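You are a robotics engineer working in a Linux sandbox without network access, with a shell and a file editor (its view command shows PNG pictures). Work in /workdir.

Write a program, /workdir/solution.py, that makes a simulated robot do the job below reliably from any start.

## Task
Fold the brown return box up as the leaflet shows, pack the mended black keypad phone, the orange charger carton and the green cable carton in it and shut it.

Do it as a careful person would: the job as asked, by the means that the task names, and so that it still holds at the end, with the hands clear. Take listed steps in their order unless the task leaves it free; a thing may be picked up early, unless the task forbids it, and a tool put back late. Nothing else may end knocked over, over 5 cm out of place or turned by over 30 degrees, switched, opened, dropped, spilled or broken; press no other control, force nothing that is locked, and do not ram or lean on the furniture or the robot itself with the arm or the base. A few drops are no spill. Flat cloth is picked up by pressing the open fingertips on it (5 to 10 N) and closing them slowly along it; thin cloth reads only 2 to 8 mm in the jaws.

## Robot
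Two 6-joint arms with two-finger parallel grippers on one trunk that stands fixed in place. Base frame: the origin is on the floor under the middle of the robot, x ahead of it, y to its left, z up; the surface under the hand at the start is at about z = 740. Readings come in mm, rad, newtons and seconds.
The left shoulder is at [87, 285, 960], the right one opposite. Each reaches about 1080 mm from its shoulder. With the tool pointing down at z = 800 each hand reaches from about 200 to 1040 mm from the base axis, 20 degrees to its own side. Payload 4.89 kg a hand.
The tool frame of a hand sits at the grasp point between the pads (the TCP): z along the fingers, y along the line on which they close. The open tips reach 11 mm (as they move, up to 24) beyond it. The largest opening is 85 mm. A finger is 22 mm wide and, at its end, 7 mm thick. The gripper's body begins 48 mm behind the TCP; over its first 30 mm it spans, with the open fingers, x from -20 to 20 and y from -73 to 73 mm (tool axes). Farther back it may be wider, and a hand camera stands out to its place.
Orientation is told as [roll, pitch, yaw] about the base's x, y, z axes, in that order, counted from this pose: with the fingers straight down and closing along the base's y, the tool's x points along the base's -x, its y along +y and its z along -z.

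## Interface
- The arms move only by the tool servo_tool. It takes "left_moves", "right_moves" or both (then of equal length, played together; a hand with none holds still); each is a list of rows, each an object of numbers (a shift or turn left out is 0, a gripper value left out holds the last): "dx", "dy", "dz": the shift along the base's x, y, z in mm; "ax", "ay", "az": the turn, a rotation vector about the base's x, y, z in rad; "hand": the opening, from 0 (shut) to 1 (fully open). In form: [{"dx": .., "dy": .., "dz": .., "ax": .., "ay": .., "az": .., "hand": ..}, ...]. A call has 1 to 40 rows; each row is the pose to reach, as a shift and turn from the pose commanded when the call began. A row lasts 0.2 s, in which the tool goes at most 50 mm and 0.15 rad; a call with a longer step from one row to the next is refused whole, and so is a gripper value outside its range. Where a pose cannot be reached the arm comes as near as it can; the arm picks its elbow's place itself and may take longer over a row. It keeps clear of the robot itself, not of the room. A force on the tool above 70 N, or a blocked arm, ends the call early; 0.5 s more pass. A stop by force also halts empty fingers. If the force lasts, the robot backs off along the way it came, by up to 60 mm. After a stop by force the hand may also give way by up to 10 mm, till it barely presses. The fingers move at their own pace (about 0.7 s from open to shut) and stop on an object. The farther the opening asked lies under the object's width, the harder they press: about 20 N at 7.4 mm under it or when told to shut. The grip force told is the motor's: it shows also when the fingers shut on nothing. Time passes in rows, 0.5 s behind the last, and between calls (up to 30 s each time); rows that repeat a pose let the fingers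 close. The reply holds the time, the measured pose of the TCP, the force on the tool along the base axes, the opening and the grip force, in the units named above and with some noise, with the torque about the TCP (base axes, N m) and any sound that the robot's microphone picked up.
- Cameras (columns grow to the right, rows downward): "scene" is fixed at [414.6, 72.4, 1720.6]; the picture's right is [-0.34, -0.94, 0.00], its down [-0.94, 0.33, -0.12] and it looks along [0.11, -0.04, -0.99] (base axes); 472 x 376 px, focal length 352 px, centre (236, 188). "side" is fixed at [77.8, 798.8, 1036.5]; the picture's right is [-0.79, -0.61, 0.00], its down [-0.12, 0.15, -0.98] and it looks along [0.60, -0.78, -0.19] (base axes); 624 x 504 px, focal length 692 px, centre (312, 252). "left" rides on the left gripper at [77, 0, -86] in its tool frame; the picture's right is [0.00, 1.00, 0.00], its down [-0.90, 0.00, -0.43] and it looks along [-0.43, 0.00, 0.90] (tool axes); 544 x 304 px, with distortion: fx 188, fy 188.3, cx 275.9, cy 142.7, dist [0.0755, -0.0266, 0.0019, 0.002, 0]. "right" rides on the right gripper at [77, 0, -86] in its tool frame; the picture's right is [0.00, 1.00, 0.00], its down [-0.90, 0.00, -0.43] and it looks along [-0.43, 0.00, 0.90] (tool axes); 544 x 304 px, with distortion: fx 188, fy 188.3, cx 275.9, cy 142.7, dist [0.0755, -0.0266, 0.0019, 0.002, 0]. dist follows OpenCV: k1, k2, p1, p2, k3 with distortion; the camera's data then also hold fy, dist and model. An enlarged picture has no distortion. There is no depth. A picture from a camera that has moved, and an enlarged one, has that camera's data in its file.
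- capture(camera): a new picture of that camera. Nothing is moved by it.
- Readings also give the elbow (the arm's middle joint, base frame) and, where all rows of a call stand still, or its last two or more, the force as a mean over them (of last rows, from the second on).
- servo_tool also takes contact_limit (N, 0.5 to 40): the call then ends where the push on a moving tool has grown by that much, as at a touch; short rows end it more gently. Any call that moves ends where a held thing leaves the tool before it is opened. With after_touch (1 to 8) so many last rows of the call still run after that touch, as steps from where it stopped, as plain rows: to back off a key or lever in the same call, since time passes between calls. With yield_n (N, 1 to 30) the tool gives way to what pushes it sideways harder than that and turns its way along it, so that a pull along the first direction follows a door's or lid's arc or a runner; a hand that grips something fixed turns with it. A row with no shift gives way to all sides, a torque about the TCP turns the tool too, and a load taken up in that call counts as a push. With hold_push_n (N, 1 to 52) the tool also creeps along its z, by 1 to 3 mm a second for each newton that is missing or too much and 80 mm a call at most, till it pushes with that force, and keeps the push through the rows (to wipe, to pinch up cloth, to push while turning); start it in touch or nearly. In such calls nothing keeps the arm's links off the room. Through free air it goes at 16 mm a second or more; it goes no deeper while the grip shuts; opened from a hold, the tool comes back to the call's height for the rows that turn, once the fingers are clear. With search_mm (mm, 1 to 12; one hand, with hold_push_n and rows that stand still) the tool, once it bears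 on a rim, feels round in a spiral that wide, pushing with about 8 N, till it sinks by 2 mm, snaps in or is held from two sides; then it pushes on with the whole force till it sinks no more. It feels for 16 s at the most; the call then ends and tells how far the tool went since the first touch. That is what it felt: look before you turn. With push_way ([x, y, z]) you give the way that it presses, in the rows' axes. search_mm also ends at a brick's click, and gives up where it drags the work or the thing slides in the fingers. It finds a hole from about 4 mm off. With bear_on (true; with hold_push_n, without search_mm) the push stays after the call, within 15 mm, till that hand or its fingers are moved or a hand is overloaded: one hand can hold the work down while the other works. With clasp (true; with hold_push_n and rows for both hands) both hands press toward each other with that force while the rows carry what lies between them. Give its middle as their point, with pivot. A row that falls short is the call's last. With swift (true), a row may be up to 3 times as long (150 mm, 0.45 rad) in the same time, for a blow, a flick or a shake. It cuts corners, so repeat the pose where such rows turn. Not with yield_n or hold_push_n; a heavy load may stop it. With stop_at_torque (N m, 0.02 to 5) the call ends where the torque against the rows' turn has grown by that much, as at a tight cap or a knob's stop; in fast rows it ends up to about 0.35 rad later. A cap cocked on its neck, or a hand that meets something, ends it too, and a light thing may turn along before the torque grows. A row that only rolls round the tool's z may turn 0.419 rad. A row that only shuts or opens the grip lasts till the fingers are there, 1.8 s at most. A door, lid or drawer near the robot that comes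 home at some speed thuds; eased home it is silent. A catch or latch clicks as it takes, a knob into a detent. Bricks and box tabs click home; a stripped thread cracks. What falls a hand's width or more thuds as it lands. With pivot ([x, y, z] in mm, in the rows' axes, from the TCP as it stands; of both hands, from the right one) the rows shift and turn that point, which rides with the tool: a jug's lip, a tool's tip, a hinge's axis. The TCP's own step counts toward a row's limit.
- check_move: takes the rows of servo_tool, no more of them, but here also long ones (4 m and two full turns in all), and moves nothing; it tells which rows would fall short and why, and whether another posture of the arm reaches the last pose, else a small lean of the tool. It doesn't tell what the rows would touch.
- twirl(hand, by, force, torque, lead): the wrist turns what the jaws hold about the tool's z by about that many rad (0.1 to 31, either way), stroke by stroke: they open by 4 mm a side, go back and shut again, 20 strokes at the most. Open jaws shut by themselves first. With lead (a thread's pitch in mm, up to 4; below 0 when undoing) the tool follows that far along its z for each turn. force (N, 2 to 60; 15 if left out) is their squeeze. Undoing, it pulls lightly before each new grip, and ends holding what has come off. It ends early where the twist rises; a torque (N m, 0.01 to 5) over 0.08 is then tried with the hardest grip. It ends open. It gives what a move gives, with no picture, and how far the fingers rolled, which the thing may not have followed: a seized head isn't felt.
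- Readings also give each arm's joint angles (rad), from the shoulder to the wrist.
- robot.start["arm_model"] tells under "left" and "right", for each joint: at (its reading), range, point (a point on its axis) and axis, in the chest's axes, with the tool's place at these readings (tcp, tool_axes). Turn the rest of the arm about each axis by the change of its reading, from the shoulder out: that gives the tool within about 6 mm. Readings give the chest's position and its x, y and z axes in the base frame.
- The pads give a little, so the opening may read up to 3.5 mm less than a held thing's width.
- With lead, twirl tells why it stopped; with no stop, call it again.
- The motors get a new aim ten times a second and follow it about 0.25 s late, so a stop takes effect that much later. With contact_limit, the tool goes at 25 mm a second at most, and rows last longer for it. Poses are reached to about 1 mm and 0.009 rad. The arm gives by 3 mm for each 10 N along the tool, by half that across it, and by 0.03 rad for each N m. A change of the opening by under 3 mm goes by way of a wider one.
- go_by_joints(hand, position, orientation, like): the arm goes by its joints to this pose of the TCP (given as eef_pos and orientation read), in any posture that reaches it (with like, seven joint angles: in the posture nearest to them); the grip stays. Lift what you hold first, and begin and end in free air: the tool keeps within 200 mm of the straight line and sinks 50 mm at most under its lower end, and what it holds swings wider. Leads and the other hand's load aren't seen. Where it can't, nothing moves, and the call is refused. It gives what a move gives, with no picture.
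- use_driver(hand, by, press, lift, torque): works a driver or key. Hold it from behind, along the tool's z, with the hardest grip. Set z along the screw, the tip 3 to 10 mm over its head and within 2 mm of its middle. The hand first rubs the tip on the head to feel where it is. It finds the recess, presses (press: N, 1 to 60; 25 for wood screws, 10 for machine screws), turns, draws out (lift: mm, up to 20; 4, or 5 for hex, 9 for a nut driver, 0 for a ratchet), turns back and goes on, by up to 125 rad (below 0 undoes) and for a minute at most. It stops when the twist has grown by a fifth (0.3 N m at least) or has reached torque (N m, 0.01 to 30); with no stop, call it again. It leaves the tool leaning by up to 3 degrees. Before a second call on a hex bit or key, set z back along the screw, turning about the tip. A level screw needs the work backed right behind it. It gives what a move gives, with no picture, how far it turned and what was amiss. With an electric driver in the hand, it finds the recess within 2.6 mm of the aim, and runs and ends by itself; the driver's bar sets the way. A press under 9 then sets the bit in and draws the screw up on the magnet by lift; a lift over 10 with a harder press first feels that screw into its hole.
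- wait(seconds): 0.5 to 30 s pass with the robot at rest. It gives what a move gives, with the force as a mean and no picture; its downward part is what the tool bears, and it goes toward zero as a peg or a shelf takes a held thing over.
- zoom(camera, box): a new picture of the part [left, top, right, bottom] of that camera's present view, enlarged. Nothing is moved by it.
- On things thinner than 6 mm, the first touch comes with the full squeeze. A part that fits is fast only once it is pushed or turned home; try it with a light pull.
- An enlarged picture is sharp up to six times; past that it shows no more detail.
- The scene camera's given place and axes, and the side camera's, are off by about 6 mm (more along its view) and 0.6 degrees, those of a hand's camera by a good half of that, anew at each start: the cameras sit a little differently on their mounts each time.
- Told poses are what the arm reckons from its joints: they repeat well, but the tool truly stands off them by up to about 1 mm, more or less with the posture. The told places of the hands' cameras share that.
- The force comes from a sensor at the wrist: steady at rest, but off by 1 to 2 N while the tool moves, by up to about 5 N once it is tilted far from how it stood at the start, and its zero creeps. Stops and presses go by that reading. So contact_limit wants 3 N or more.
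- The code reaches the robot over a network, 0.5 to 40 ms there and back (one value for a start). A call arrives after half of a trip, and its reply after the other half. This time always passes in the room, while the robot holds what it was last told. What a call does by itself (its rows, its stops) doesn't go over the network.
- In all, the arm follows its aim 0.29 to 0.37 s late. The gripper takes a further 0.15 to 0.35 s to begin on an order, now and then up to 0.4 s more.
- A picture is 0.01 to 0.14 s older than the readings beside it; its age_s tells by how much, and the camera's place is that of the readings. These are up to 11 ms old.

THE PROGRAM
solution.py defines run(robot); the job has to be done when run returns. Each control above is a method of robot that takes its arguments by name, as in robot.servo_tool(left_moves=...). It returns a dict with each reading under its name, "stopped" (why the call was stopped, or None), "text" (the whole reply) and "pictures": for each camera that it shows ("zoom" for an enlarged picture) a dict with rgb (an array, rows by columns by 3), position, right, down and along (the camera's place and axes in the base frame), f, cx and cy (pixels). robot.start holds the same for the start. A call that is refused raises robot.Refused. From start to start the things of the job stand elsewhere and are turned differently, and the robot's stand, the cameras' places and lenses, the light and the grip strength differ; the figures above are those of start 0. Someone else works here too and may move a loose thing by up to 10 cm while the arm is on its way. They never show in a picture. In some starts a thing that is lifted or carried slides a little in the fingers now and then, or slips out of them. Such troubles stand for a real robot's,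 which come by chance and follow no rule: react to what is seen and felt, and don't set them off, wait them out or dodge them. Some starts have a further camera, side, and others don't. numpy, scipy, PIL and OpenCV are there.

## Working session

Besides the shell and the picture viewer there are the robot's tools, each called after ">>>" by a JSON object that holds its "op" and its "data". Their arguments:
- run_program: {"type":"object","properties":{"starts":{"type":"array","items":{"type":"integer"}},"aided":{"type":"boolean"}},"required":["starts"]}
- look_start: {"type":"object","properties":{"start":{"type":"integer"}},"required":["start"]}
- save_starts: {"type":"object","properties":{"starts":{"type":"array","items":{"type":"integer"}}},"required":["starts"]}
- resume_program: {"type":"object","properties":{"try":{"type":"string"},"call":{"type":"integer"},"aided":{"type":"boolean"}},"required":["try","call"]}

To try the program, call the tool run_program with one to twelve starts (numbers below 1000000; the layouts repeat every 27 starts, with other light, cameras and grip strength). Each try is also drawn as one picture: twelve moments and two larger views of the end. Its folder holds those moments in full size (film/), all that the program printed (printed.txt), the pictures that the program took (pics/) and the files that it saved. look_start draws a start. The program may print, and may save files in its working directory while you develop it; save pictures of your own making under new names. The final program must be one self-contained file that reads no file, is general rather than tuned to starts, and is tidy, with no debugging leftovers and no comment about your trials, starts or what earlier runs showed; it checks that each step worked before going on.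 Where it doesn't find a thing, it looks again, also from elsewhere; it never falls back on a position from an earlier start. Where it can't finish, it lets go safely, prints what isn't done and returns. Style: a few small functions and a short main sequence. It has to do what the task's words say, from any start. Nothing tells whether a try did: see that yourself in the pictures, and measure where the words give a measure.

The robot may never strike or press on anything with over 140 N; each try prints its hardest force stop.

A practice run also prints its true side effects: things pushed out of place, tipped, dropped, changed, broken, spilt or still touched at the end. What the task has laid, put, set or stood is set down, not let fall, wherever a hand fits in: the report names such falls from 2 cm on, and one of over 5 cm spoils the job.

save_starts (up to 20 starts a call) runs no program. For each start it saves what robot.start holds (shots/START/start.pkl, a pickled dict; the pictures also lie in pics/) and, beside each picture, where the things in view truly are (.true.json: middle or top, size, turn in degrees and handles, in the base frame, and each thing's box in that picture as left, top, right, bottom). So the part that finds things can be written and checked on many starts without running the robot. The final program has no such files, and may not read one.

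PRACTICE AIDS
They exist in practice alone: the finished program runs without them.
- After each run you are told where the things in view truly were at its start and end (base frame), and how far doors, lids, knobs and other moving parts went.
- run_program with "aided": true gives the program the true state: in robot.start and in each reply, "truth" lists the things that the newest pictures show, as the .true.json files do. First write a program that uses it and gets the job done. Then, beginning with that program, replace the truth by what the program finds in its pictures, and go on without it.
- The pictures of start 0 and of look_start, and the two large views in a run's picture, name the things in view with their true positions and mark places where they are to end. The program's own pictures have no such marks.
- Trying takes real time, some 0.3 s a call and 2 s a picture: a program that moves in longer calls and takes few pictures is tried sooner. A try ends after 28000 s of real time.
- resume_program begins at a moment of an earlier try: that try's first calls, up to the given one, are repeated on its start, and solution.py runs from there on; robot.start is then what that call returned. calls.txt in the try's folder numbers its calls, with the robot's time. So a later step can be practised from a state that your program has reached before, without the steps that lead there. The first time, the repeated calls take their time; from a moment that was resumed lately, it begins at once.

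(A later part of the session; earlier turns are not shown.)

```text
truly, at the start (base frame, mm): brown return box middle [397.0, 142.0, 741.0], turned -82.0 degrees; mended black keypad phone middle [396.0, -107.0, 748.0], turned 57.0 degrees; brown return box inside top [399.0, 143.0, 743.0], turned -82.0 degrees; orange charger carton middle [502.0, -75.0, 752.0], turned 88.0 degrees; green cable carton middle [602.0, -83.0, 749.0], turned 54.0 degrees; brown return box left lid wing middle [547.0, 275.0, 741.0], turned to 0.0 degrees (shut 90.0, open 0.0); brown return box left back ear middle [463.0, 273.0, 741.0], turned to 0.0 degrees (shut 90.0, open 0.0); brown return box lid flap middle [635.0, 177.0, 741.0], turned to 0.0 degrees (shut 90.0, open 0.0); brown return box lid middle [561.0, 166.0, 741.0], turned to -0.0 degrees (shut 90.0, open 0.0); brown return box right back ear middle [498.0, 36.0, 741.0], turned to 0.0 degrees (shut 90.0, open 0.0); brown return box back wall middle [481.0, 155.0, 741.0], turned to -0.0 degrees (shut 90.0, open 0.0); brown return box right lid wing middle [579.0, 59.0, 741.0], turned to 0.0 degrees (shut 90.0, open 0.0); teal port panel middle [607.0, 637.0, 760.0], turned -90.0 degrees; brown return box right side middle [414.0, 23.0, 741.0], turned to 0.0 degrees (shut 90.0, open 0.0); brown return box left side middle [380.0, 261.0, 741.0], turned to 0.0 degrees (shut 90.0, open 0.0); green bench cloth middle [624.0, -376.0, 765.0], its own corners [[544.0, -361.0, 755.0], [541.0, -436.0, 745.0], [588.0, -419.0, 767.0], [649.0, -266.0, 741.0]], 22% lying open
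truly, at the end (base frame, mm): brown return box middle [429.0, 182.0, 741.0], turned -87.0 degrees; mended black keypad phone middle [453.0, 214.0, 751.0], turned -177.0 degrees; brown return box inside top [431.0, 182.0, 743.0], turned -87.0 degrees; orange charger carton middle [435.0, 132.0, 755.0], turned 93.0 degrees; green cable carton middle [406.0, 206.0, 752.0], turned 3.0 degrees; brown return box left lid wing middle [429.0, 274.0, 771.0], turned to 91.0 degrees (shut 90.0, open 0.0); brown return box right lid wing middle [438.0, 90.0, 771.0], turned to 89.9 degrees (shut 90.0, open 0.0); brown return box left side middle [424.0, 278.0, 765.0], turned to 90.3 degrees (shut 90.0, open 0.0); brown return box right side middle [434.0, 86.0, 765.0], turned to 90.3 degrees (shut 90.0, open 0.0); brown return box lid middle [436.0, 182.0, 789.0], turned to 92.6 degrees (shut 90.0, open 0.0); brown return box left back ear middle [484.0, 255.0, 765.0], turned to 89.4 degrees (shut 90.0, open 0.0); brown return box right front ear middle [374.0, 112.0, 765.0], turned to 89.6 degrees (shut 90.0, open 0.0); brown return box right back ear middle [491.0, 115.0, 765.0], turned to 89.4 degrees (shut 90.0, open 0.0); brown return box left front ear middle [367.0, 246.0, 765.0], turned to 89.6 degrees (shut 90.0, open 0.0); brown return box wall top middle [371.0, 179.0, 789.0], turned to 86.8 degrees (shut 90.0, open 0.0); brown return box lid flap middle [379.0, 179.0, 769.0], turned to 86.9 degrees (shut 90.0, open 0.0)
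truly, parts that move: brown return box left lid wing turns from 90 (shut) to 0 (open) degrees: 0 at the start, 0 to 160.6 on the way, 91 at the end; brown return box left back ear turns from 90 (shut) to 0 (open) degrees: 0 at the start, -72.5 to 171.4 on the way, 89.4 at the end; brown return box lid flap turns from 90 (shut) to 0 (open) degrees: 0 at the start, 0 to 116.5 on the way, 86.9 at the end; brown return box lid turns from 90 (shut) to 0 (open) degrees: -0 at the start, -0.2 to 92.6 on the way, 92.6 at the end; brown return box right back ear turns from 90 (shut) to 0 (open) degrees: 0 at the start, -70.4 to 172 on the way, 89.4 at the end; brown return box back wall turns from 90 (shut) to 0 (open) degrees: -0 at the start, -0.3 to 90.6 on the way, 87.3 at the end; brown return box right lid wing turns from 90 (shut) to 0 (open) degrees: 0 at the start, 0 to 158.5 on the way, 89.9 at the end; brown return box right side turns from 90 (shut) to 0 (open) degrees: 0 at the start, 0 to 158.4 on the way, 90.3 at the end
the box is folded, packed and shut

start 196: the program ran to its end; ended at 538 s after 314 calls; force stops 0; side effects: none; picture: runs/085_start196/film.png
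truly, at the start (base frame, mm): brown return box middle [443.0, 105.0, 741.0], turned -109.0 degrees; mended black keypad phone middle [348.0, -105.0, 748.0], turned 27.0 degrees; brown return box inside top [444.0, 105.0, 743.0], turned -109.0 degrees; orange charger carton middle [657.0, -86.0, 752.0], turned -57.0 degrees; green cable carton middle [457.0, -130.0, 749.0], turned 24.0 degrees; brown return box left back ear middle [562.0, 191.0, 741.0], turned to 0.0 degrees (shut 90.0, open 0.0); brown return box right lid wing middle [565.0, -53.0, 741.0], turned to 0.0 degrees (shut 90.0, open 0.0); brown return box left lid wing middle [637.0, 153.0, 741.0], turned to 0.0 degrees (shut 90.0, open 0.0); green bench cloth middle [574.0, -376.0, 765.0], its own corners [[494.0, -361.0, 755.0], [491.0, -436.0, 745.0], [538.0, -419.0, 767.0], [599.0, -266.0, 741.0]], 22% lying open; brown return box right back ear middle [483.0, -36.0, 741.0], turned to 0.0 degrees (shut 90.0, open 0.0); brown return box left side middle [482.0, 219.0, 741.0], turned to 0.0 degrees (shut 90.0, open 0.0); brown return box right side middle [403.0, -8.0, 741.0], turned to 0.0 degrees (shut 90.0, open 0.0); yellow polishing cloth middle [353.0, -372.0, 760.0], its own corners [[427.0, -321.0, 741.0], [410.0, -414.0, 743.0], [288.0, -448.0, 741.0], [374.0, -309.0, 750.0]], 24% lying open; brown return box left front ear middle [399.0, 247.0, 741.0], turned to -0.0 degrees (shut 90.0, open 0.0); box folding leaflet middle [825.0, 50.0, 873.0], turned -88.0 degrees; brown return box back wall middle [523.0, 77.0, 741.0], turned to -0.0 degrees (shut 90.0, open 0.0)
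truly, at the end (base frame, mm): brown return box middle [410.0, 184.0, 741.0], turned -87.0 degrees; mended black keypad phone middle [434.0, 216.0, 751.0], turned -178.0 degrees; brown return box inside top [411.0, 184.0, 743.0], turned -87.0 degrees; orange charger carton middle [416.0, 133.0, 755.0], turned -88.0 degrees; green cable carton middle [386.0, 208.0, 752.0], turned 2.0 degrees; brown return box left lid wing middle [410.0, 276.0, 772.0], turned to 91.0 degrees (shut 90.0, open 0.0); brown return box right lid wing middle [418.0, 93.0, 772.0], turned to 90.4 degrees (shut 90.0, open 0.0); brown return box right side middle [414.0, 88.0, 765.0], turned to 90.2 degrees (shut 90.0, open 0.0); brown return box left side middle [405.0, 280.0, 765.0], turned to 90.5 degrees (shut 90.0, open 0.0); brown return box lid middle [417.0, 185.0, 789.0], turned to 92.2 degrees (shut 90.0, open 0.0); brown return box left back ear middle [465.0, 257.0, 765.0], turned to 89.4 degrees (shut 90.0, open 0.0); brown return box right front ear middle [354.0, 115.0, 765.0], turned to 89.6 degrees (shut 90.0, open 0.0); brown return box left front ear middle [348.0, 249.0, 765.0], turned to 89.6 degrees (shut 90.0, open 0.0); brown return box right back ear middle [471.0, 117.0, 765.0], turned to 89.4 degrees (shut 90.0, open 0.0); brown return box wall top middle [351.0, 182.0, 789.0], turned to 87.1 degrees (shut 90.0, open 0.0); brown return box lid flap middle [360.0, 182.0, 770.0], turned to 87.3 degrees (shut 90.0, open 0.0)
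truly, parts that move: brown return box left back ear turns from 90 (shut) to 0 (open) degrees: 0 at the start, -74.2 to 170.3 on the way, 89.4 at the end; brown return box right lid wing turns from 90 (shut) to 0 (open) degrees: 0 at the start, 0 to 158.7 on the way, 90.4 at the end; brown return box left lid wing turns from 90 (shut) to 0 (open) degrees: 0 at the start, 0 to 159.8 on the way, 91 at the end; brown return box right back ear turns from 90 (shut) to 0 (open) degrees: 0 at the start, -70.8 to 172 on the way, 89.4 at the end; brown return box left side turns from 90 (shut) to 0 (open) degrees: 0 at the start, 0 to 159.6 on the way, 90.5 at the end; brown return box right side turns from 90 (shut) to 0 (open) degrees: 0 at the start, 0 to 158.5 on the way, 90.2 at the end; brown return box left front ear turns from 90 (shut) to 0 (open) degrees: -0 at the start, -74.3 to 163 on the way, 89.6 at the end; brown return box back wall turns from 90 (shut) to 0 (open) degrees: -0 at the start, -0.2 to 90.5 on the way, 87.2 at the end
trouble: the charger carton wasn't gripped
the box is folded, packed and shut

start 198: the program ran to its end; ended at 493 s after 303 calls; force stops 0; side effects: none; picture: runs/085_start198/film.png
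truly, at the start (base frame, mm): brown return box middle [362.0, 128.0, 741.0], turned -88.0 degrees; mended black keypad phone middle [484.0, -225.0, 748.0], turned 99.0 degrees; brown return box inside top [364.0, 128.0, 743.0], turned -88.0 degrees; orange charger carton middle [487.0, -133.0, 752.0], turned -128.0 degrees; green cable carton middle [303.0, -111.0, 749.0], turned -8.0 degrees; green bench cloth middle [524.0, -426.0, 765.0], its own corners [[444.0, -411.0, 755.0], [441.0, -486.0, 745.0], [488.0, -469.0, 767.0], [549.0, -316.0, 741.0]], 22% lying open; brown return box left lid wing middle [526.0, 242.0, 741.0], turned to 0.0 degrees (shut 90.0, open 0.0); brown return box lid flap middle [603.0, 135.0, 741.0], turned to 0.0 degrees (shut 90.0, open 0.0); brown return box lid middle [527.0, 133.0, 741.0], turned to -0.0 degrees (shut 90.0, open 0.0); box folding leaflet middle [791.0, 12.0, 873.0], turned -88.0 degrees; brown return box left back ear middle [443.0, 250.0, 741.0], turned to 0.0 degrees (shut 90.0, open 0.0); small white spray middle [468.0, -605.0, 798.0], turned -90.0 degrees; brown return box back wall middle [447.0, 130.0, 741.0], turned to -0.0 degrees (shut 90.0, open 0.0); brown return box right lid wing middle [533.0, 24.0, 741.0], turned to 0.0 degrees (shut 90.0, open 0.0); caddy leaflet middle [782.0, -730.0, 873.0], turned -90.0 degrees; brown return box left side middle [358.0, 248.0, 741.0], turned to 0.0 degrees (shut 90.0, open 0.0)
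truly, at the end (base frame, mm): brown return box middle [377.0, 135.0, 741.0], turned -88.0 degrees; mended black keypad phone middle [400.0, 167.0, 751.0], turned -178.0 degrees; brown return box inside top [378.0, 135.0, 743.0], turned -88.0 degrees; orange charger carton middle [381.0, 86.0, 755.0], turned -87.0 degrees; green cable carton middle [353.0, 160.0, 752.0], turned 2.0 degrees; brown return box left lid wing middle [377.0, 227.0, 771.0], turned to 91.2 degrees (shut 90.0, open 0.0); brown return box right lid wing middle [385.0, 43.0, 771.0], turned to 91.1 degrees (shut 90.0, open 0.0); brown return box left side middle [373.0, 231.0, 765.0], turned to 90.5 degrees (shut 90.0, open 0.0); brown return box right side middle [381.0, 39.0, 765.0], turned to 90.5 degrees (shut 90.0, open 0.0); brown return box lid middle [384.0, 135.0, 789.0], turned to 92.5 degrees (shut 90.0, open 0.0); brown return box left back ear middle [432.0, 207.0, 765.0], turned to 89.4 degrees (shut 90.0, open 0.0); brown return box right front ear middle [321.0, 65.0, 765.0], turned to 89.6 degrees (shut 90.0, open 0.0); brown return box right back ear middle [438.0, 68.0, 765.0], turned to 89.4 degrees (shut 90.0, open 0.0); brown return box left front ear middle [315.0, 199.0, 765.0], turned to 89.6 degrees (shut 90.0, open 0.0); brown return box wall top middle [318.0, 132.0, 789.0], turned to 88.0 degrees (shut 90.0, open 0.0); brown return box lid flap middle [326.0, 133.0, 770.0], turned to 87.0 degrees (shut 90.0, open 0.0)
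truly, parts that move: brown return box left lid wing turns from 90 (shut) to 0 (open) degrees: 0 at the start, 0 to 160.7 on the way, 91.2 at the end; brown return box lid flap turns from 90 (shut) to 0 (open) degrees: 0 at the start, 0 to 121 on the way, 87 at the end; brown return box lid turns from 90 (shut) to 0 (open) degrees: -0 at the start, -0.2 to 92.5 on the way, 92.5 at the end; brown return box left back ear turns from 90 (shut) to 0 (open) degrees: 0 at the start, -73.5 to 171.5 on the way, 89.4 at the end; brown return box back wall turns from 90 (shut) to 0 (open) degrees: -0 at the start, -0.2 to 90.5 on the way, 87.3 at the end; brown return box right lid wing turns from 90 (shut) to 0 (open) degrees: 0 at the start, 0 to 160.3 on the way, 91.1 at the end; brown return box left side turns from 90 (shut) to 0 (open) degrees: 0 at the start, 0 to 159.3 on the way, 90.5 at the end; brown return box right back ear turns from 90 (shut) to 0 (open) degrees: 0 at the start, -73.4 to 170.5 on the way, 89.4 at the end
trouble: the charger carton wasn't gripped
the box is folded, packed and shut

start 200: the program ran to its end; ended at 478 s after 289 calls; force stops 0; side effects: none; picture: runs/085_start200/film.png
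truly, at the start (base frame, mm): brown return box middle [549.0, -36.0, 741.0], turned -113.0 degrees; mended black keypad phone middle [422.0, -226.0, 748.0], turned -98.0 degrees; brown return box inside top [550.0, -37.0, 743.0], turned -113.0 degrees; orange charger carton middle [609.0, -283.0, 752.0], turned 24.0 degrees; green cable carton middle [704.0, -288.0, 749.0], turned 130.0 degrees; brown return box left side middle [595.0, 75.0, 741.0], turned to 0.0 degrees (shut 90.0, open 0.0); brown return box left front ear middle [515.0, 108.0, 741.0], turned to -0.0 degrees (shut 90.0, open 0.0); brown return box front wall middle [470.0, -3.0, 741.0], turned to -0.0 degrees (shut 90.0, open 0.0); brown return box left back ear middle [673.0, 42.0, 741.0], turned to 0.0 degrees (shut 90.0, open 0.0); green bench cloth middle [674.0, -526.0, 765.0], its own corners [[594.0, -511.0, 755.0], [592.0, -586.0, 745.0], [638.0, -568.0, 767.0], [699.0, -416.0, 741.0]], 22% lying open; brown return box wall top middle [445.0, 7.0, 741.0], turned to -0.0 degrees (shut 90.0, open 0.0); brown return box inner wall middle [421.0, 18.0, 741.0], turned to -0.0 degrees (shut 90.0, open 0.0); yellow polishing cloth middle [453.0, -522.0, 760.0], its own corners [[528.0, -471.0, 741.0], [510.0, -563.0, 743.0], [388.0, -597.0, 741.0], [475.0, -459.0, 750.0]], 24% lying open; brown return box back wall middle [627.0, -69.0, 741.0], turned to -0.0 degrees (shut 90.0, open 0.0); brown return box left lid wing middle [746.0, 0.0, 741.0], turned to 0.0 degrees (shut 90.0, open 0.0); small white spray middle [618.0, -705.0, 798.0], turned -90.0 degrees
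truly, at the end (base frame, mm): brown return box middle [460.0, 34.0, 741.0], turned -88.0 degrees; mended black keypad phone middle [484.0, 65.0, 751.0], turned 2.0 degrees; brown return box inside top [462.0, 34.0, 743.0], turned -88.0 degrees; orange charger carton middle [466.0, -15.0, 755.0], turned 93.0 degrees; green cable carton middle [436.0, 58.0, 752.0], turned -177.0 degrees; brown return box left lid wing middle [461.0, 126.0, 772.0], turned to 90.9 degrees (shut 90.0, open 0.0); brown return box right lid wing middle [469.0, -57.0, 772.0], turned to 91.6 degrees (shut 90.0, open 0.0); brown return box right side middle [464.0, -62.0, 765.0], turned to 90.4 degrees (shut 90.0, open 0.0); brown return box left side middle [456.0, 130.0, 765.0], turned to 90.4 degrees (shut 90.0, open 0.0); brown return box lid middle [468.0, 34.0, 789.0], turned to 92.4 degrees (shut 90.0, open 0.0); brown return box right front ear middle [405.0, -35.0, 765.0], turned to 89.6 degrees (shut 90.0, open 0.0); brown return box left back ear middle [516.0, 106.0, 765.0], turned to 89.4 degrees (shut 90.0, open 0.0); brown return box left front ear middle [399.0, 99.0, 765.0], turned to 89.6 degrees (shut 90.0, open 0.0); brown return box right back ear middle [522.0, -33.0, 765.0], turned to 89.4 degrees (shut 90.0, open 0.0); brown return box wall top middle [402.0, 32.0, 789.0], turned to 88.6 degrees (shut 90.0, open 0.0); brown return box lid flap middle [410.0, 32.0, 770.0], turned to 87.1 degrees (shut 90.0, open 0.0)
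truly, parts that move: brown return box left side turns from 90 (shut) to 0 (open) degrees: 0 at the start, 0 to 159 on the way, 90.4 at the end; brown return box left front ear turns from 90 (shut) to 0 (open) degrees: -0 at the start, -72.6 to 163.6 on the way, 89.6 at the end; brown return box front wall turns from 90 (shut) to 0 (open) degrees: -0 at the start, -0 to 90.6 on the way, 89.4 at the end; brown return box left back ear turns from 90 (shut) to 0 (open) degrees: 0 at the start, -72.6 to 170.8 on the way, 89.4 at the end; brown return box wall top turns from 90 (shut) to 0 (open) degrees: -0 at the start, -0 to 98.5 on the way, 88.6 at the end; brown return box inner wall turns from 90 (shut) to 0 (open) degrees: -0 at the start, -0 to 108.7 on the way, 90.5 at the end; brown return box back wall turns from 90 (shut) to 0 (open) degrees: -0 at the start, -0.2 to 90.5 on the way, 87.3 at the end; brown return box left lid wing turns from 90 (shut) to 0 (open) degrees: 0 at the start, 0 to 160 on the way, 90.9 at the end
the box is folded, packed and shut

start 202: the program ran to its end; ended at 497 s after 300 calls; force stops 0; side effects: none; picture: runs/085_start202/film.png
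truly, at the start (base frame, mm): brown return box middle [536.0, 65.0, 741.0], turned -98.0 degrees; mended black keypad phone middle [438.0, -165.0, 748.0], turned 154.0 degrees; brown return box inside top [537.0, 65.0, 743.0], turned -98.0 degrees; orange charger carton middle [664.0, -211.0, 752.0], turned -15.0 degrees; green cable carton middle [552.0, -153.0, 749.0], turned -157.0 degrees; green bench cloth middle [674.0, -476.0, 765.0], its own corners [[594.0, -461.0, 755.0], [592.0, -536.0, 745.0], [638.0, -518.0, 767.0], [699.0, -366.0, 741.0]], 22% lying open; brown return box left side middle [553.0, 184.0, 741.0], turned to 0.0 degrees (shut 90.0, open 0.0); brown return box left back ear middle [637.0, 172.0, 741.0], turned to 0.0 degrees (shut 90.0, open 0.0); brown return box left front ear middle [466.0, 197.0, 741.0], turned to -0.0 degrees (shut 90.0, open 0.0); yellow polishing cloth middle [453.0, -472.0, 760.0], its own corners [[528.0, -421.0, 741.0], [510.0, -513.0, 743.0], [388.0, -547.0, 741.0], [475.0, -409.0, 750.0]], 24% lying open; brown return box front wall middle [451.0, 78.0, 741.0], turned to -0.0 degrees (shut 90.0, open 0.0); brown return box back wall middle [620.0, 53.0, 741.0], turned to -0.0 degrees (shut 90.0, open 0.0); brown return box left lid wing middle [718.0, 149.0, 741.0], turned to 0.0 degrees (shut 90.0, open 0.0); brown return box wall top middle [425.0, 82.0, 741.0], turned to -0.0 degrees (shut 90.0, open 0.0); brown return box inner wall middle [398.0, 85.0, 741.0], turned to -0.0 degrees (shut 90.0, open 0.0); brown return box right lid wing middle [686.0, -67.0, 741.0], turned to 0.0 degrees (shut 90.0, open 0.0)
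truly, at the end (base frame, mm): brown return box middle [457.0, 85.0, 741.0], turned -88.0 degrees; mended black keypad phone middle [481.0, 115.0, 751.0], turned -178.0 degrees; brown return box inside top [458.0, 85.0, 743.0], turned -88.0 degrees; orange charger carton middle [460.0, 34.0, 755.0], turned -88.0 degrees; green cable carton middle [433.0, 110.0, 752.0], turned -178.0 degrees; brown return box left lid wing middle [458.0, 176.0, 771.0], turned to 91.3 degrees (shut 90.0, open 0.0); brown return box right lid wing middle [464.0, -7.0, 771.0], turned to 91.2 degrees (shut 90.0, open 0.0); brown return box right side middle [459.0, -11.0, 765.0], turned to 90.4 degrees (shut 90.0, open 0.0); brown return box left side middle [454.0, 181.0, 765.0], turned to 90.4 degrees (shut 90.0, open 0.0); brown return box lid middle [464.0, 85.0, 789.0], turned to 92.5 degrees (shut 90.0, open 0.0); brown return box left back ear middle [513.0, 156.0, 765.0], turned to 89.4 degrees (shut 90.0, open 0.0); brown return box right front ear middle [400.0, 16.0, 765.0], turned to 89.6 degrees (shut 90.0, open 0.0); brown return box right back ear middle [517.0, 17.0, 765.0], turned to 89.4 degrees (shut 90.0, open 0.0); brown return box left front ear middle [396.0, 150.0, 765.0], turned to 89.6 degrees (shut 90.0, open 0.0); brown return box wall top middle [398.0, 83.0, 789.0], turned to 88.1 degrees (shut 90.0, open 0.0); brown return box lid flap middle [406.0, 83.0, 770.0], turned to 87.0 degrees (shut 90.0, open 0.0)
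truly, parts that move: brown return box left side turns from 90 (shut) to 0 (open) degrees: 0 at the start, 0 to 159.1 on the way, 90.4 at the end; brown return box left back ear turns from 90 (shut) to 0 (open) degrees: 0 at the start, -72.8 to 171.2 on the way, 89.4 at the end; brown return box left front ear turns from 90 (shut) to 0 (open) degrees: -0 at the start, -72.8 to 163.8 on the way, 89.6 at the end; brown return box front wall turns from 90 (shut) to 0 (open) degrees: -0 at the start, -0.1 to 90.6 on the way, 89.4 at the end; brown return box back wall turns from 90 (shut) to 0 (open) degrees: -0 at the start, -0.2 to 90.5 on the way, 87.3 at the end; brown return box left lid wing turns from 90 (shut) to 0 (open) degrees: 0 at the start, 0 to 160.6 on the way, 91.3 at the end; brown return box wall top turns from 90 (shut) to 0 (open) degrees: -0 at the start, -0 to 98.5 on the way, 88.1 at the end; brown return box inner wall turns from 90 (shut) to 0 (open) degrees: -0 at the start, -0 to 109 on the way, 91.1 at the end
the box is folded, packed and shut

start 204: the program ran to its end; ended at 511 s after 305 calls; force stops 0; side effects: none; picture: runs/085_start204/film.png
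truly, at the start (base frame, mm): brown return box middle [543.0, 176.0, 741.0], turned -76.0 degrees; mended black keypad phone middle [510.0, -92.0, 748.0], turned 51.0 degrees; brown return box inside top [545.0, 177.0, 743.0], turned -76.0 degrees; orange charger carton middle [632.0, -80.0, 752.0], turned -145.0 degrees; green cable carton middle [745.0, -60.0, 749.0], turned 173.0 degrees; yellow polishing cloth middle [503.0, -372.0, 760.0], its own corners [[577.0, -321.0, 741.0], [560.0, -414.0, 743.0], [438.0, -448.0, 741.0], [524.0, -309.0, 750.0]], 24% lying open; green bench cloth middle [724.0, -376.0, 765.0], its own corners [[644.0, -361.0, 755.0], [641.0, -436.0, 745.0], [688.0, -419.0, 767.0], [749.0, -266.0, 741.0]], 22% lying open; brown return box left back ear middle [596.0, 313.0, 741.0], turned to 0.0 degrees (shut 90.0, open 0.0); brown return box left lid wing middle [679.0, 323.0, 741.0], turned to 0.0 degrees (shut 90.0, open 0.0); brown return box back wall middle [626.0, 197.0, 741.0], turned to -0.0 degrees (shut 90.0, open 0.0); brown return box lid middle [703.0, 217.0, 741.0], turned to -0.0 degrees (shut 90.0, open 0.0); brown return box left side middle [514.0, 293.0, 741.0], turned to 0.0 degrees (shut 90.0, open 0.0); brown return box lid flap middle [777.0, 235.0, 741.0], turned to 0.0 degrees (shut 90.0, open 0.0); brown return box right lid wing middle [733.0, 112.0, 741.0], turned to 0.0 degrees (shut 90.0, open 0.0); brown return box right back ear middle [655.0, 81.0, 741.0], turned to 0.0 degrees (shut 90.0, open 0.0); brown return box left front ear middle [429.0, 271.0, 741.0], turned to -0.0 degrees (shut 90.0, open 0.0)
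truly, at the end (base frame, mm): brown return box middle [499.0, 183.0, 741.0], turned -88.0 degrees; mended black keypad phone middle [521.0, 214.0, 751.0], turned -178.0 degrees; brown return box inside top [501.0, 183.0, 743.0], turned -88.0 degrees; orange charger carton middle [504.0, 133.0, 755.0], turned -85.0 degrees; green cable carton middle [474.0, 207.0, 752.0], turned -178.0 degrees; brown return box right lid wing middle [507.0, 92.0, 772.0], turned to 91.3 degrees (shut 90.0, open 0.0); brown return box left lid wing middle [499.0, 275.0, 772.0], turned to 90.7 degrees (shut 90.0, open 0.0); brown return box right side middle [503.0, 87.0, 765.0], turned to 90.4 degrees (shut 90.0, open 0.0); brown return box left side middle [495.0, 279.0, 765.0], turned to 90.4 degrees (shut 90.0, open 0.0); brown return box lid middle [506.0, 183.0, 789.0], turned to 92.0 degrees (shut 90.0, open 0.0); brown return box left back ear middle [555.0, 255.0, 765.0], turned to 89.4 degrees (shut 90.0, open 0.0); brown return box right front ear middle [443.0, 114.0, 765.0], turned to 89.6 degrees (shut 90.0, open 0.0); brown return box right back ear middle [560.0, 116.0, 765.0], turned to 89.4 degrees (shut 90.0, open 0.0); brown return box left front ear middle [438.0, 248.0, 765.0], turned to 89.6 degrees (shut 90.0, open 0.0); brown return box wall top middle [440.0, 181.0, 789.0], turned to 87.3 degrees (shut 90.0, open 0.0); brown return box lid flap middle [449.0, 181.0, 771.0], turned to 87.5 degrees (shut 90.0, open 0.0)
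truly, parts that move: brown return box left back ear turns from 90 (shut) to 0 (open) degrees: 0 at the start, -71.9 to 170.6 on the way, 89.4 at the end; brown return box left lid wing turns from 90 (shut) to 0 (open) degrees: 0 at the start, 0 to 159.1 on the way, 90.7 at the end; brown return box back wall turns from 90 (shut) to 0 (open) degrees: -0 at the start, -0.2 to 90.6 on the way, 87.2 at the end; brown return box lid turns from 90 (shut) to 0 (open) degrees: -0 at the start, -0.1 to 92 on the way, 92 at the end; brown return box left side turns from 90 (shut) to 0 (open) degrees: 0 at the start, 0 to 158.8 on the way, 90.4 at the end; brown return box lid flap turns from 90 (shut) to 0 (open) degrees: 0 at the start, 0 to 119.8 on the way, 87.5 at the end; brown return box right lid wing turns from 90 (shut) to 0 (open) degrees: 0 at the start, 0 to 160.1 on the way, 91.3 at the end; brown return box right back ear turns from 90 (shut) to 0 (open) degrees: 0 at the start, -70.1 to 170.2 on the way, 89.4 at the end
trouble: stopped in row 16 (right hand): the held thing left the tool; the commanded pose is now the measured one
the box is folded, packed and shut

start 207: the program ran to its end; ended at 530 s after 335 calls; force stops 0; side effects: none; picture: runs/085_start207/film.png
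truly, at the start (base frame, mm): brown return box middle [528.0, 149.0, 741.0], turned -81.0 degrees; mended black keypad phone middle [488.0, -155.0, 748.0], turned -39.0 degrees; brown return box inside top [530.0, 149.0, 743.0], turned -81.0 degrees; orange charger carton middle [597.0, -165.0, 752.0], turned -169.0 degrees; green cable carton middle [708.0, -124.0, 749.0], turned -70.0 degrees; brown return box left lid wing middle [677.0, 283.0, 741.0], turned to 0.0 degrees (shut 90.0, open 0.0); brown return box left back ear middle [593.0, 280.0, 741.0], turned to 0.0 degrees (shut 90.0, open 0.0); brown return box lid middle [691.0, 174.0, 741.0], turned to -0.0 degrees (shut 90.0, open 0.0); brown return box left side middle [509.0, 268.0, 741.0], turned to 0.0 degrees (shut 90.0, open 0.0); brown return box back wall middle [612.0, 162.0, 741.0], turned to -0.0 degrees (shut 90.0, open 0.0); brown return box lid flap middle [766.0, 186.0, 741.0], turned to 0.0 degrees (shut 90.0, open 0.0); yellow polishing cloth middle [503.0, -372.0, 760.0], its own corners [[577.0, -321.0, 741.0], [560.0, -414.0, 743.0], [438.0, -448.0, 741.0], [524.0, -309.0, 750.0]], 24% lying open; brown return box left front ear middle [423.0, 254.0, 741.0], turned to -0.0 degrees (shut 90.0, open 0.0); brown return box right lid wing middle [711.0, 67.0, 741.0], turned to 0.0 degrees (shut 90.0, open 0.0); brown return box right back ear middle [630.0, 43.0, 741.0], turned to 0.0 degrees (shut 90.0, open 0.0); brown return box front wall middle [444.0, 136.0, 741.0], turned to -0.0 degrees (shut 90.0, open 0.0)
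truly, at the end (base frame, mm): brown return box middle [504.0, 183.0, 741.0], turned -87.0 degrees; mended black keypad phone middle [527.0, 215.0, 751.0], turned 3.0 degrees; brown return box inside top [506.0, 184.0, 743.0], turned -87.0 degrees; orange charger carton middle [509.0, 134.0, 755.0], turned -85.0 degrees; green cable carton middle [479.0, 206.0, 752.0], turned 2.0 degrees; brown return box left lid wing middle [504.0, 275.0, 771.0], turned to 90.6 degrees (shut 90.0, open 0.0); brown return box right lid wing middle [513.0, 92.0, 771.0], turned to 90.2 degrees (shut 90.0, open 0.0); brown return box left side middle [499.0, 280.0, 765.0], turned to 90.4 degrees (shut 90.0, open 0.0); brown return box right side middle [509.0, 87.0, 765.0], turned to 90.4 degrees (shut 90.0, open 0.0); brown return box lid middle [511.0, 184.0, 788.0], turned to 92.7 degrees (shut 90.0, open 0.0); brown return box left back ear middle [559.0, 256.0, 765.0], turned to 89.4 degrees (shut 90.0, open 0.0); brown return box right front ear middle [449.0, 113.0, 765.0], turned to 89.6 degrees (shut 90.0, open 0.0); brown return box right back ear middle [566.0, 117.0, 765.0], turned to 89.4 degrees (shut 90.0, open 0.0); brown return box left front ear middle [442.0, 247.0, 765.0], turned to 89.6 degrees (shut 90.0, open 0.0); brown return box wall top middle [446.0, 180.0, 789.0], turned to 87.3 degrees (shut 90.0, open 0.0); brown return box lid flap middle [454.0, 181.0, 769.0], turned to 86.9 degrees (shut 90.0, open 0.0)
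truly, parts that move: brown return box left lid wing turns from 90 (shut) to 0 (open) degrees: 0 at the start, 0 to 159.6 on the way, 90.6 at the end; brown return box left back ear turns from 90 (shut) to 0 (open) degrees: 0 at the start, -71.6 to 171.2 on the way, 89.4 at the end; brown return box lid turns from 90 (shut) to 0 (open) degrees: -0 at the start, -0.2 to 92.7 on the way, 92.7 at the end; brown return box left side turns from 90 (shut) to 0 (open) degrees: 0 at the start, 0 to 158.7 on the way, 90.4 at the end; brown return box back wall turns from 90 (shut) to 0 (open) degrees: -0 at the start, -0.3 to 90.5 on the way, 87.3 at the end; brown return box lid flap turns from 90 (shut) to 0 (open) degrees: 0 at the start, 0 to 120.2 on the way, 86.9 at the end; brown return box left front ear turns from 90 (shut) to 0 (open) degrees: -0 at the start, -71.7 to 160.9 on the way, 89.6 at the end; brown return box right lid wing turns from 90 (shut) to 0 (open) degrees: 0 at the start, 0 to 159 on the way, 90.2 at the end
trouble: the fingers have no room at the charger carton
trouble: stopped in row 12 (right hand): the held thing left the tool; the commanded pose is now the measured one
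the box is folded, packed and shut
```

```bash
cd /workdir; cmp solution.py dev/final_v2.py && echo same; wc -l solution.py; ls runs | tail -15; grep -n -i -E "truth|open\(|pickle|imwrite|start [0-9]|trial|debug" solution.py | head
```

```text
same
1026 solution.py
084_start184
084_start187
084_start188
085_start189
085_start190
085_start191
085_start193
085_start194
085_start195
085_start196
085_start198
085_start200
085_start202
085_start204
085_start207
```

```bash
cd /workdir; ls runs/085_start207; cat runs/085_start207/printed.txt | tail -40
```

```text
calls.txt
film
film.png
pics
printed.txt
solution.py
trouble: the fingers have no room at the charger carton
trouble: stopped in row 12 (right hand): the held thing left the tool; the commanded pose is now the measured one
the box is folded, packed and shut
```

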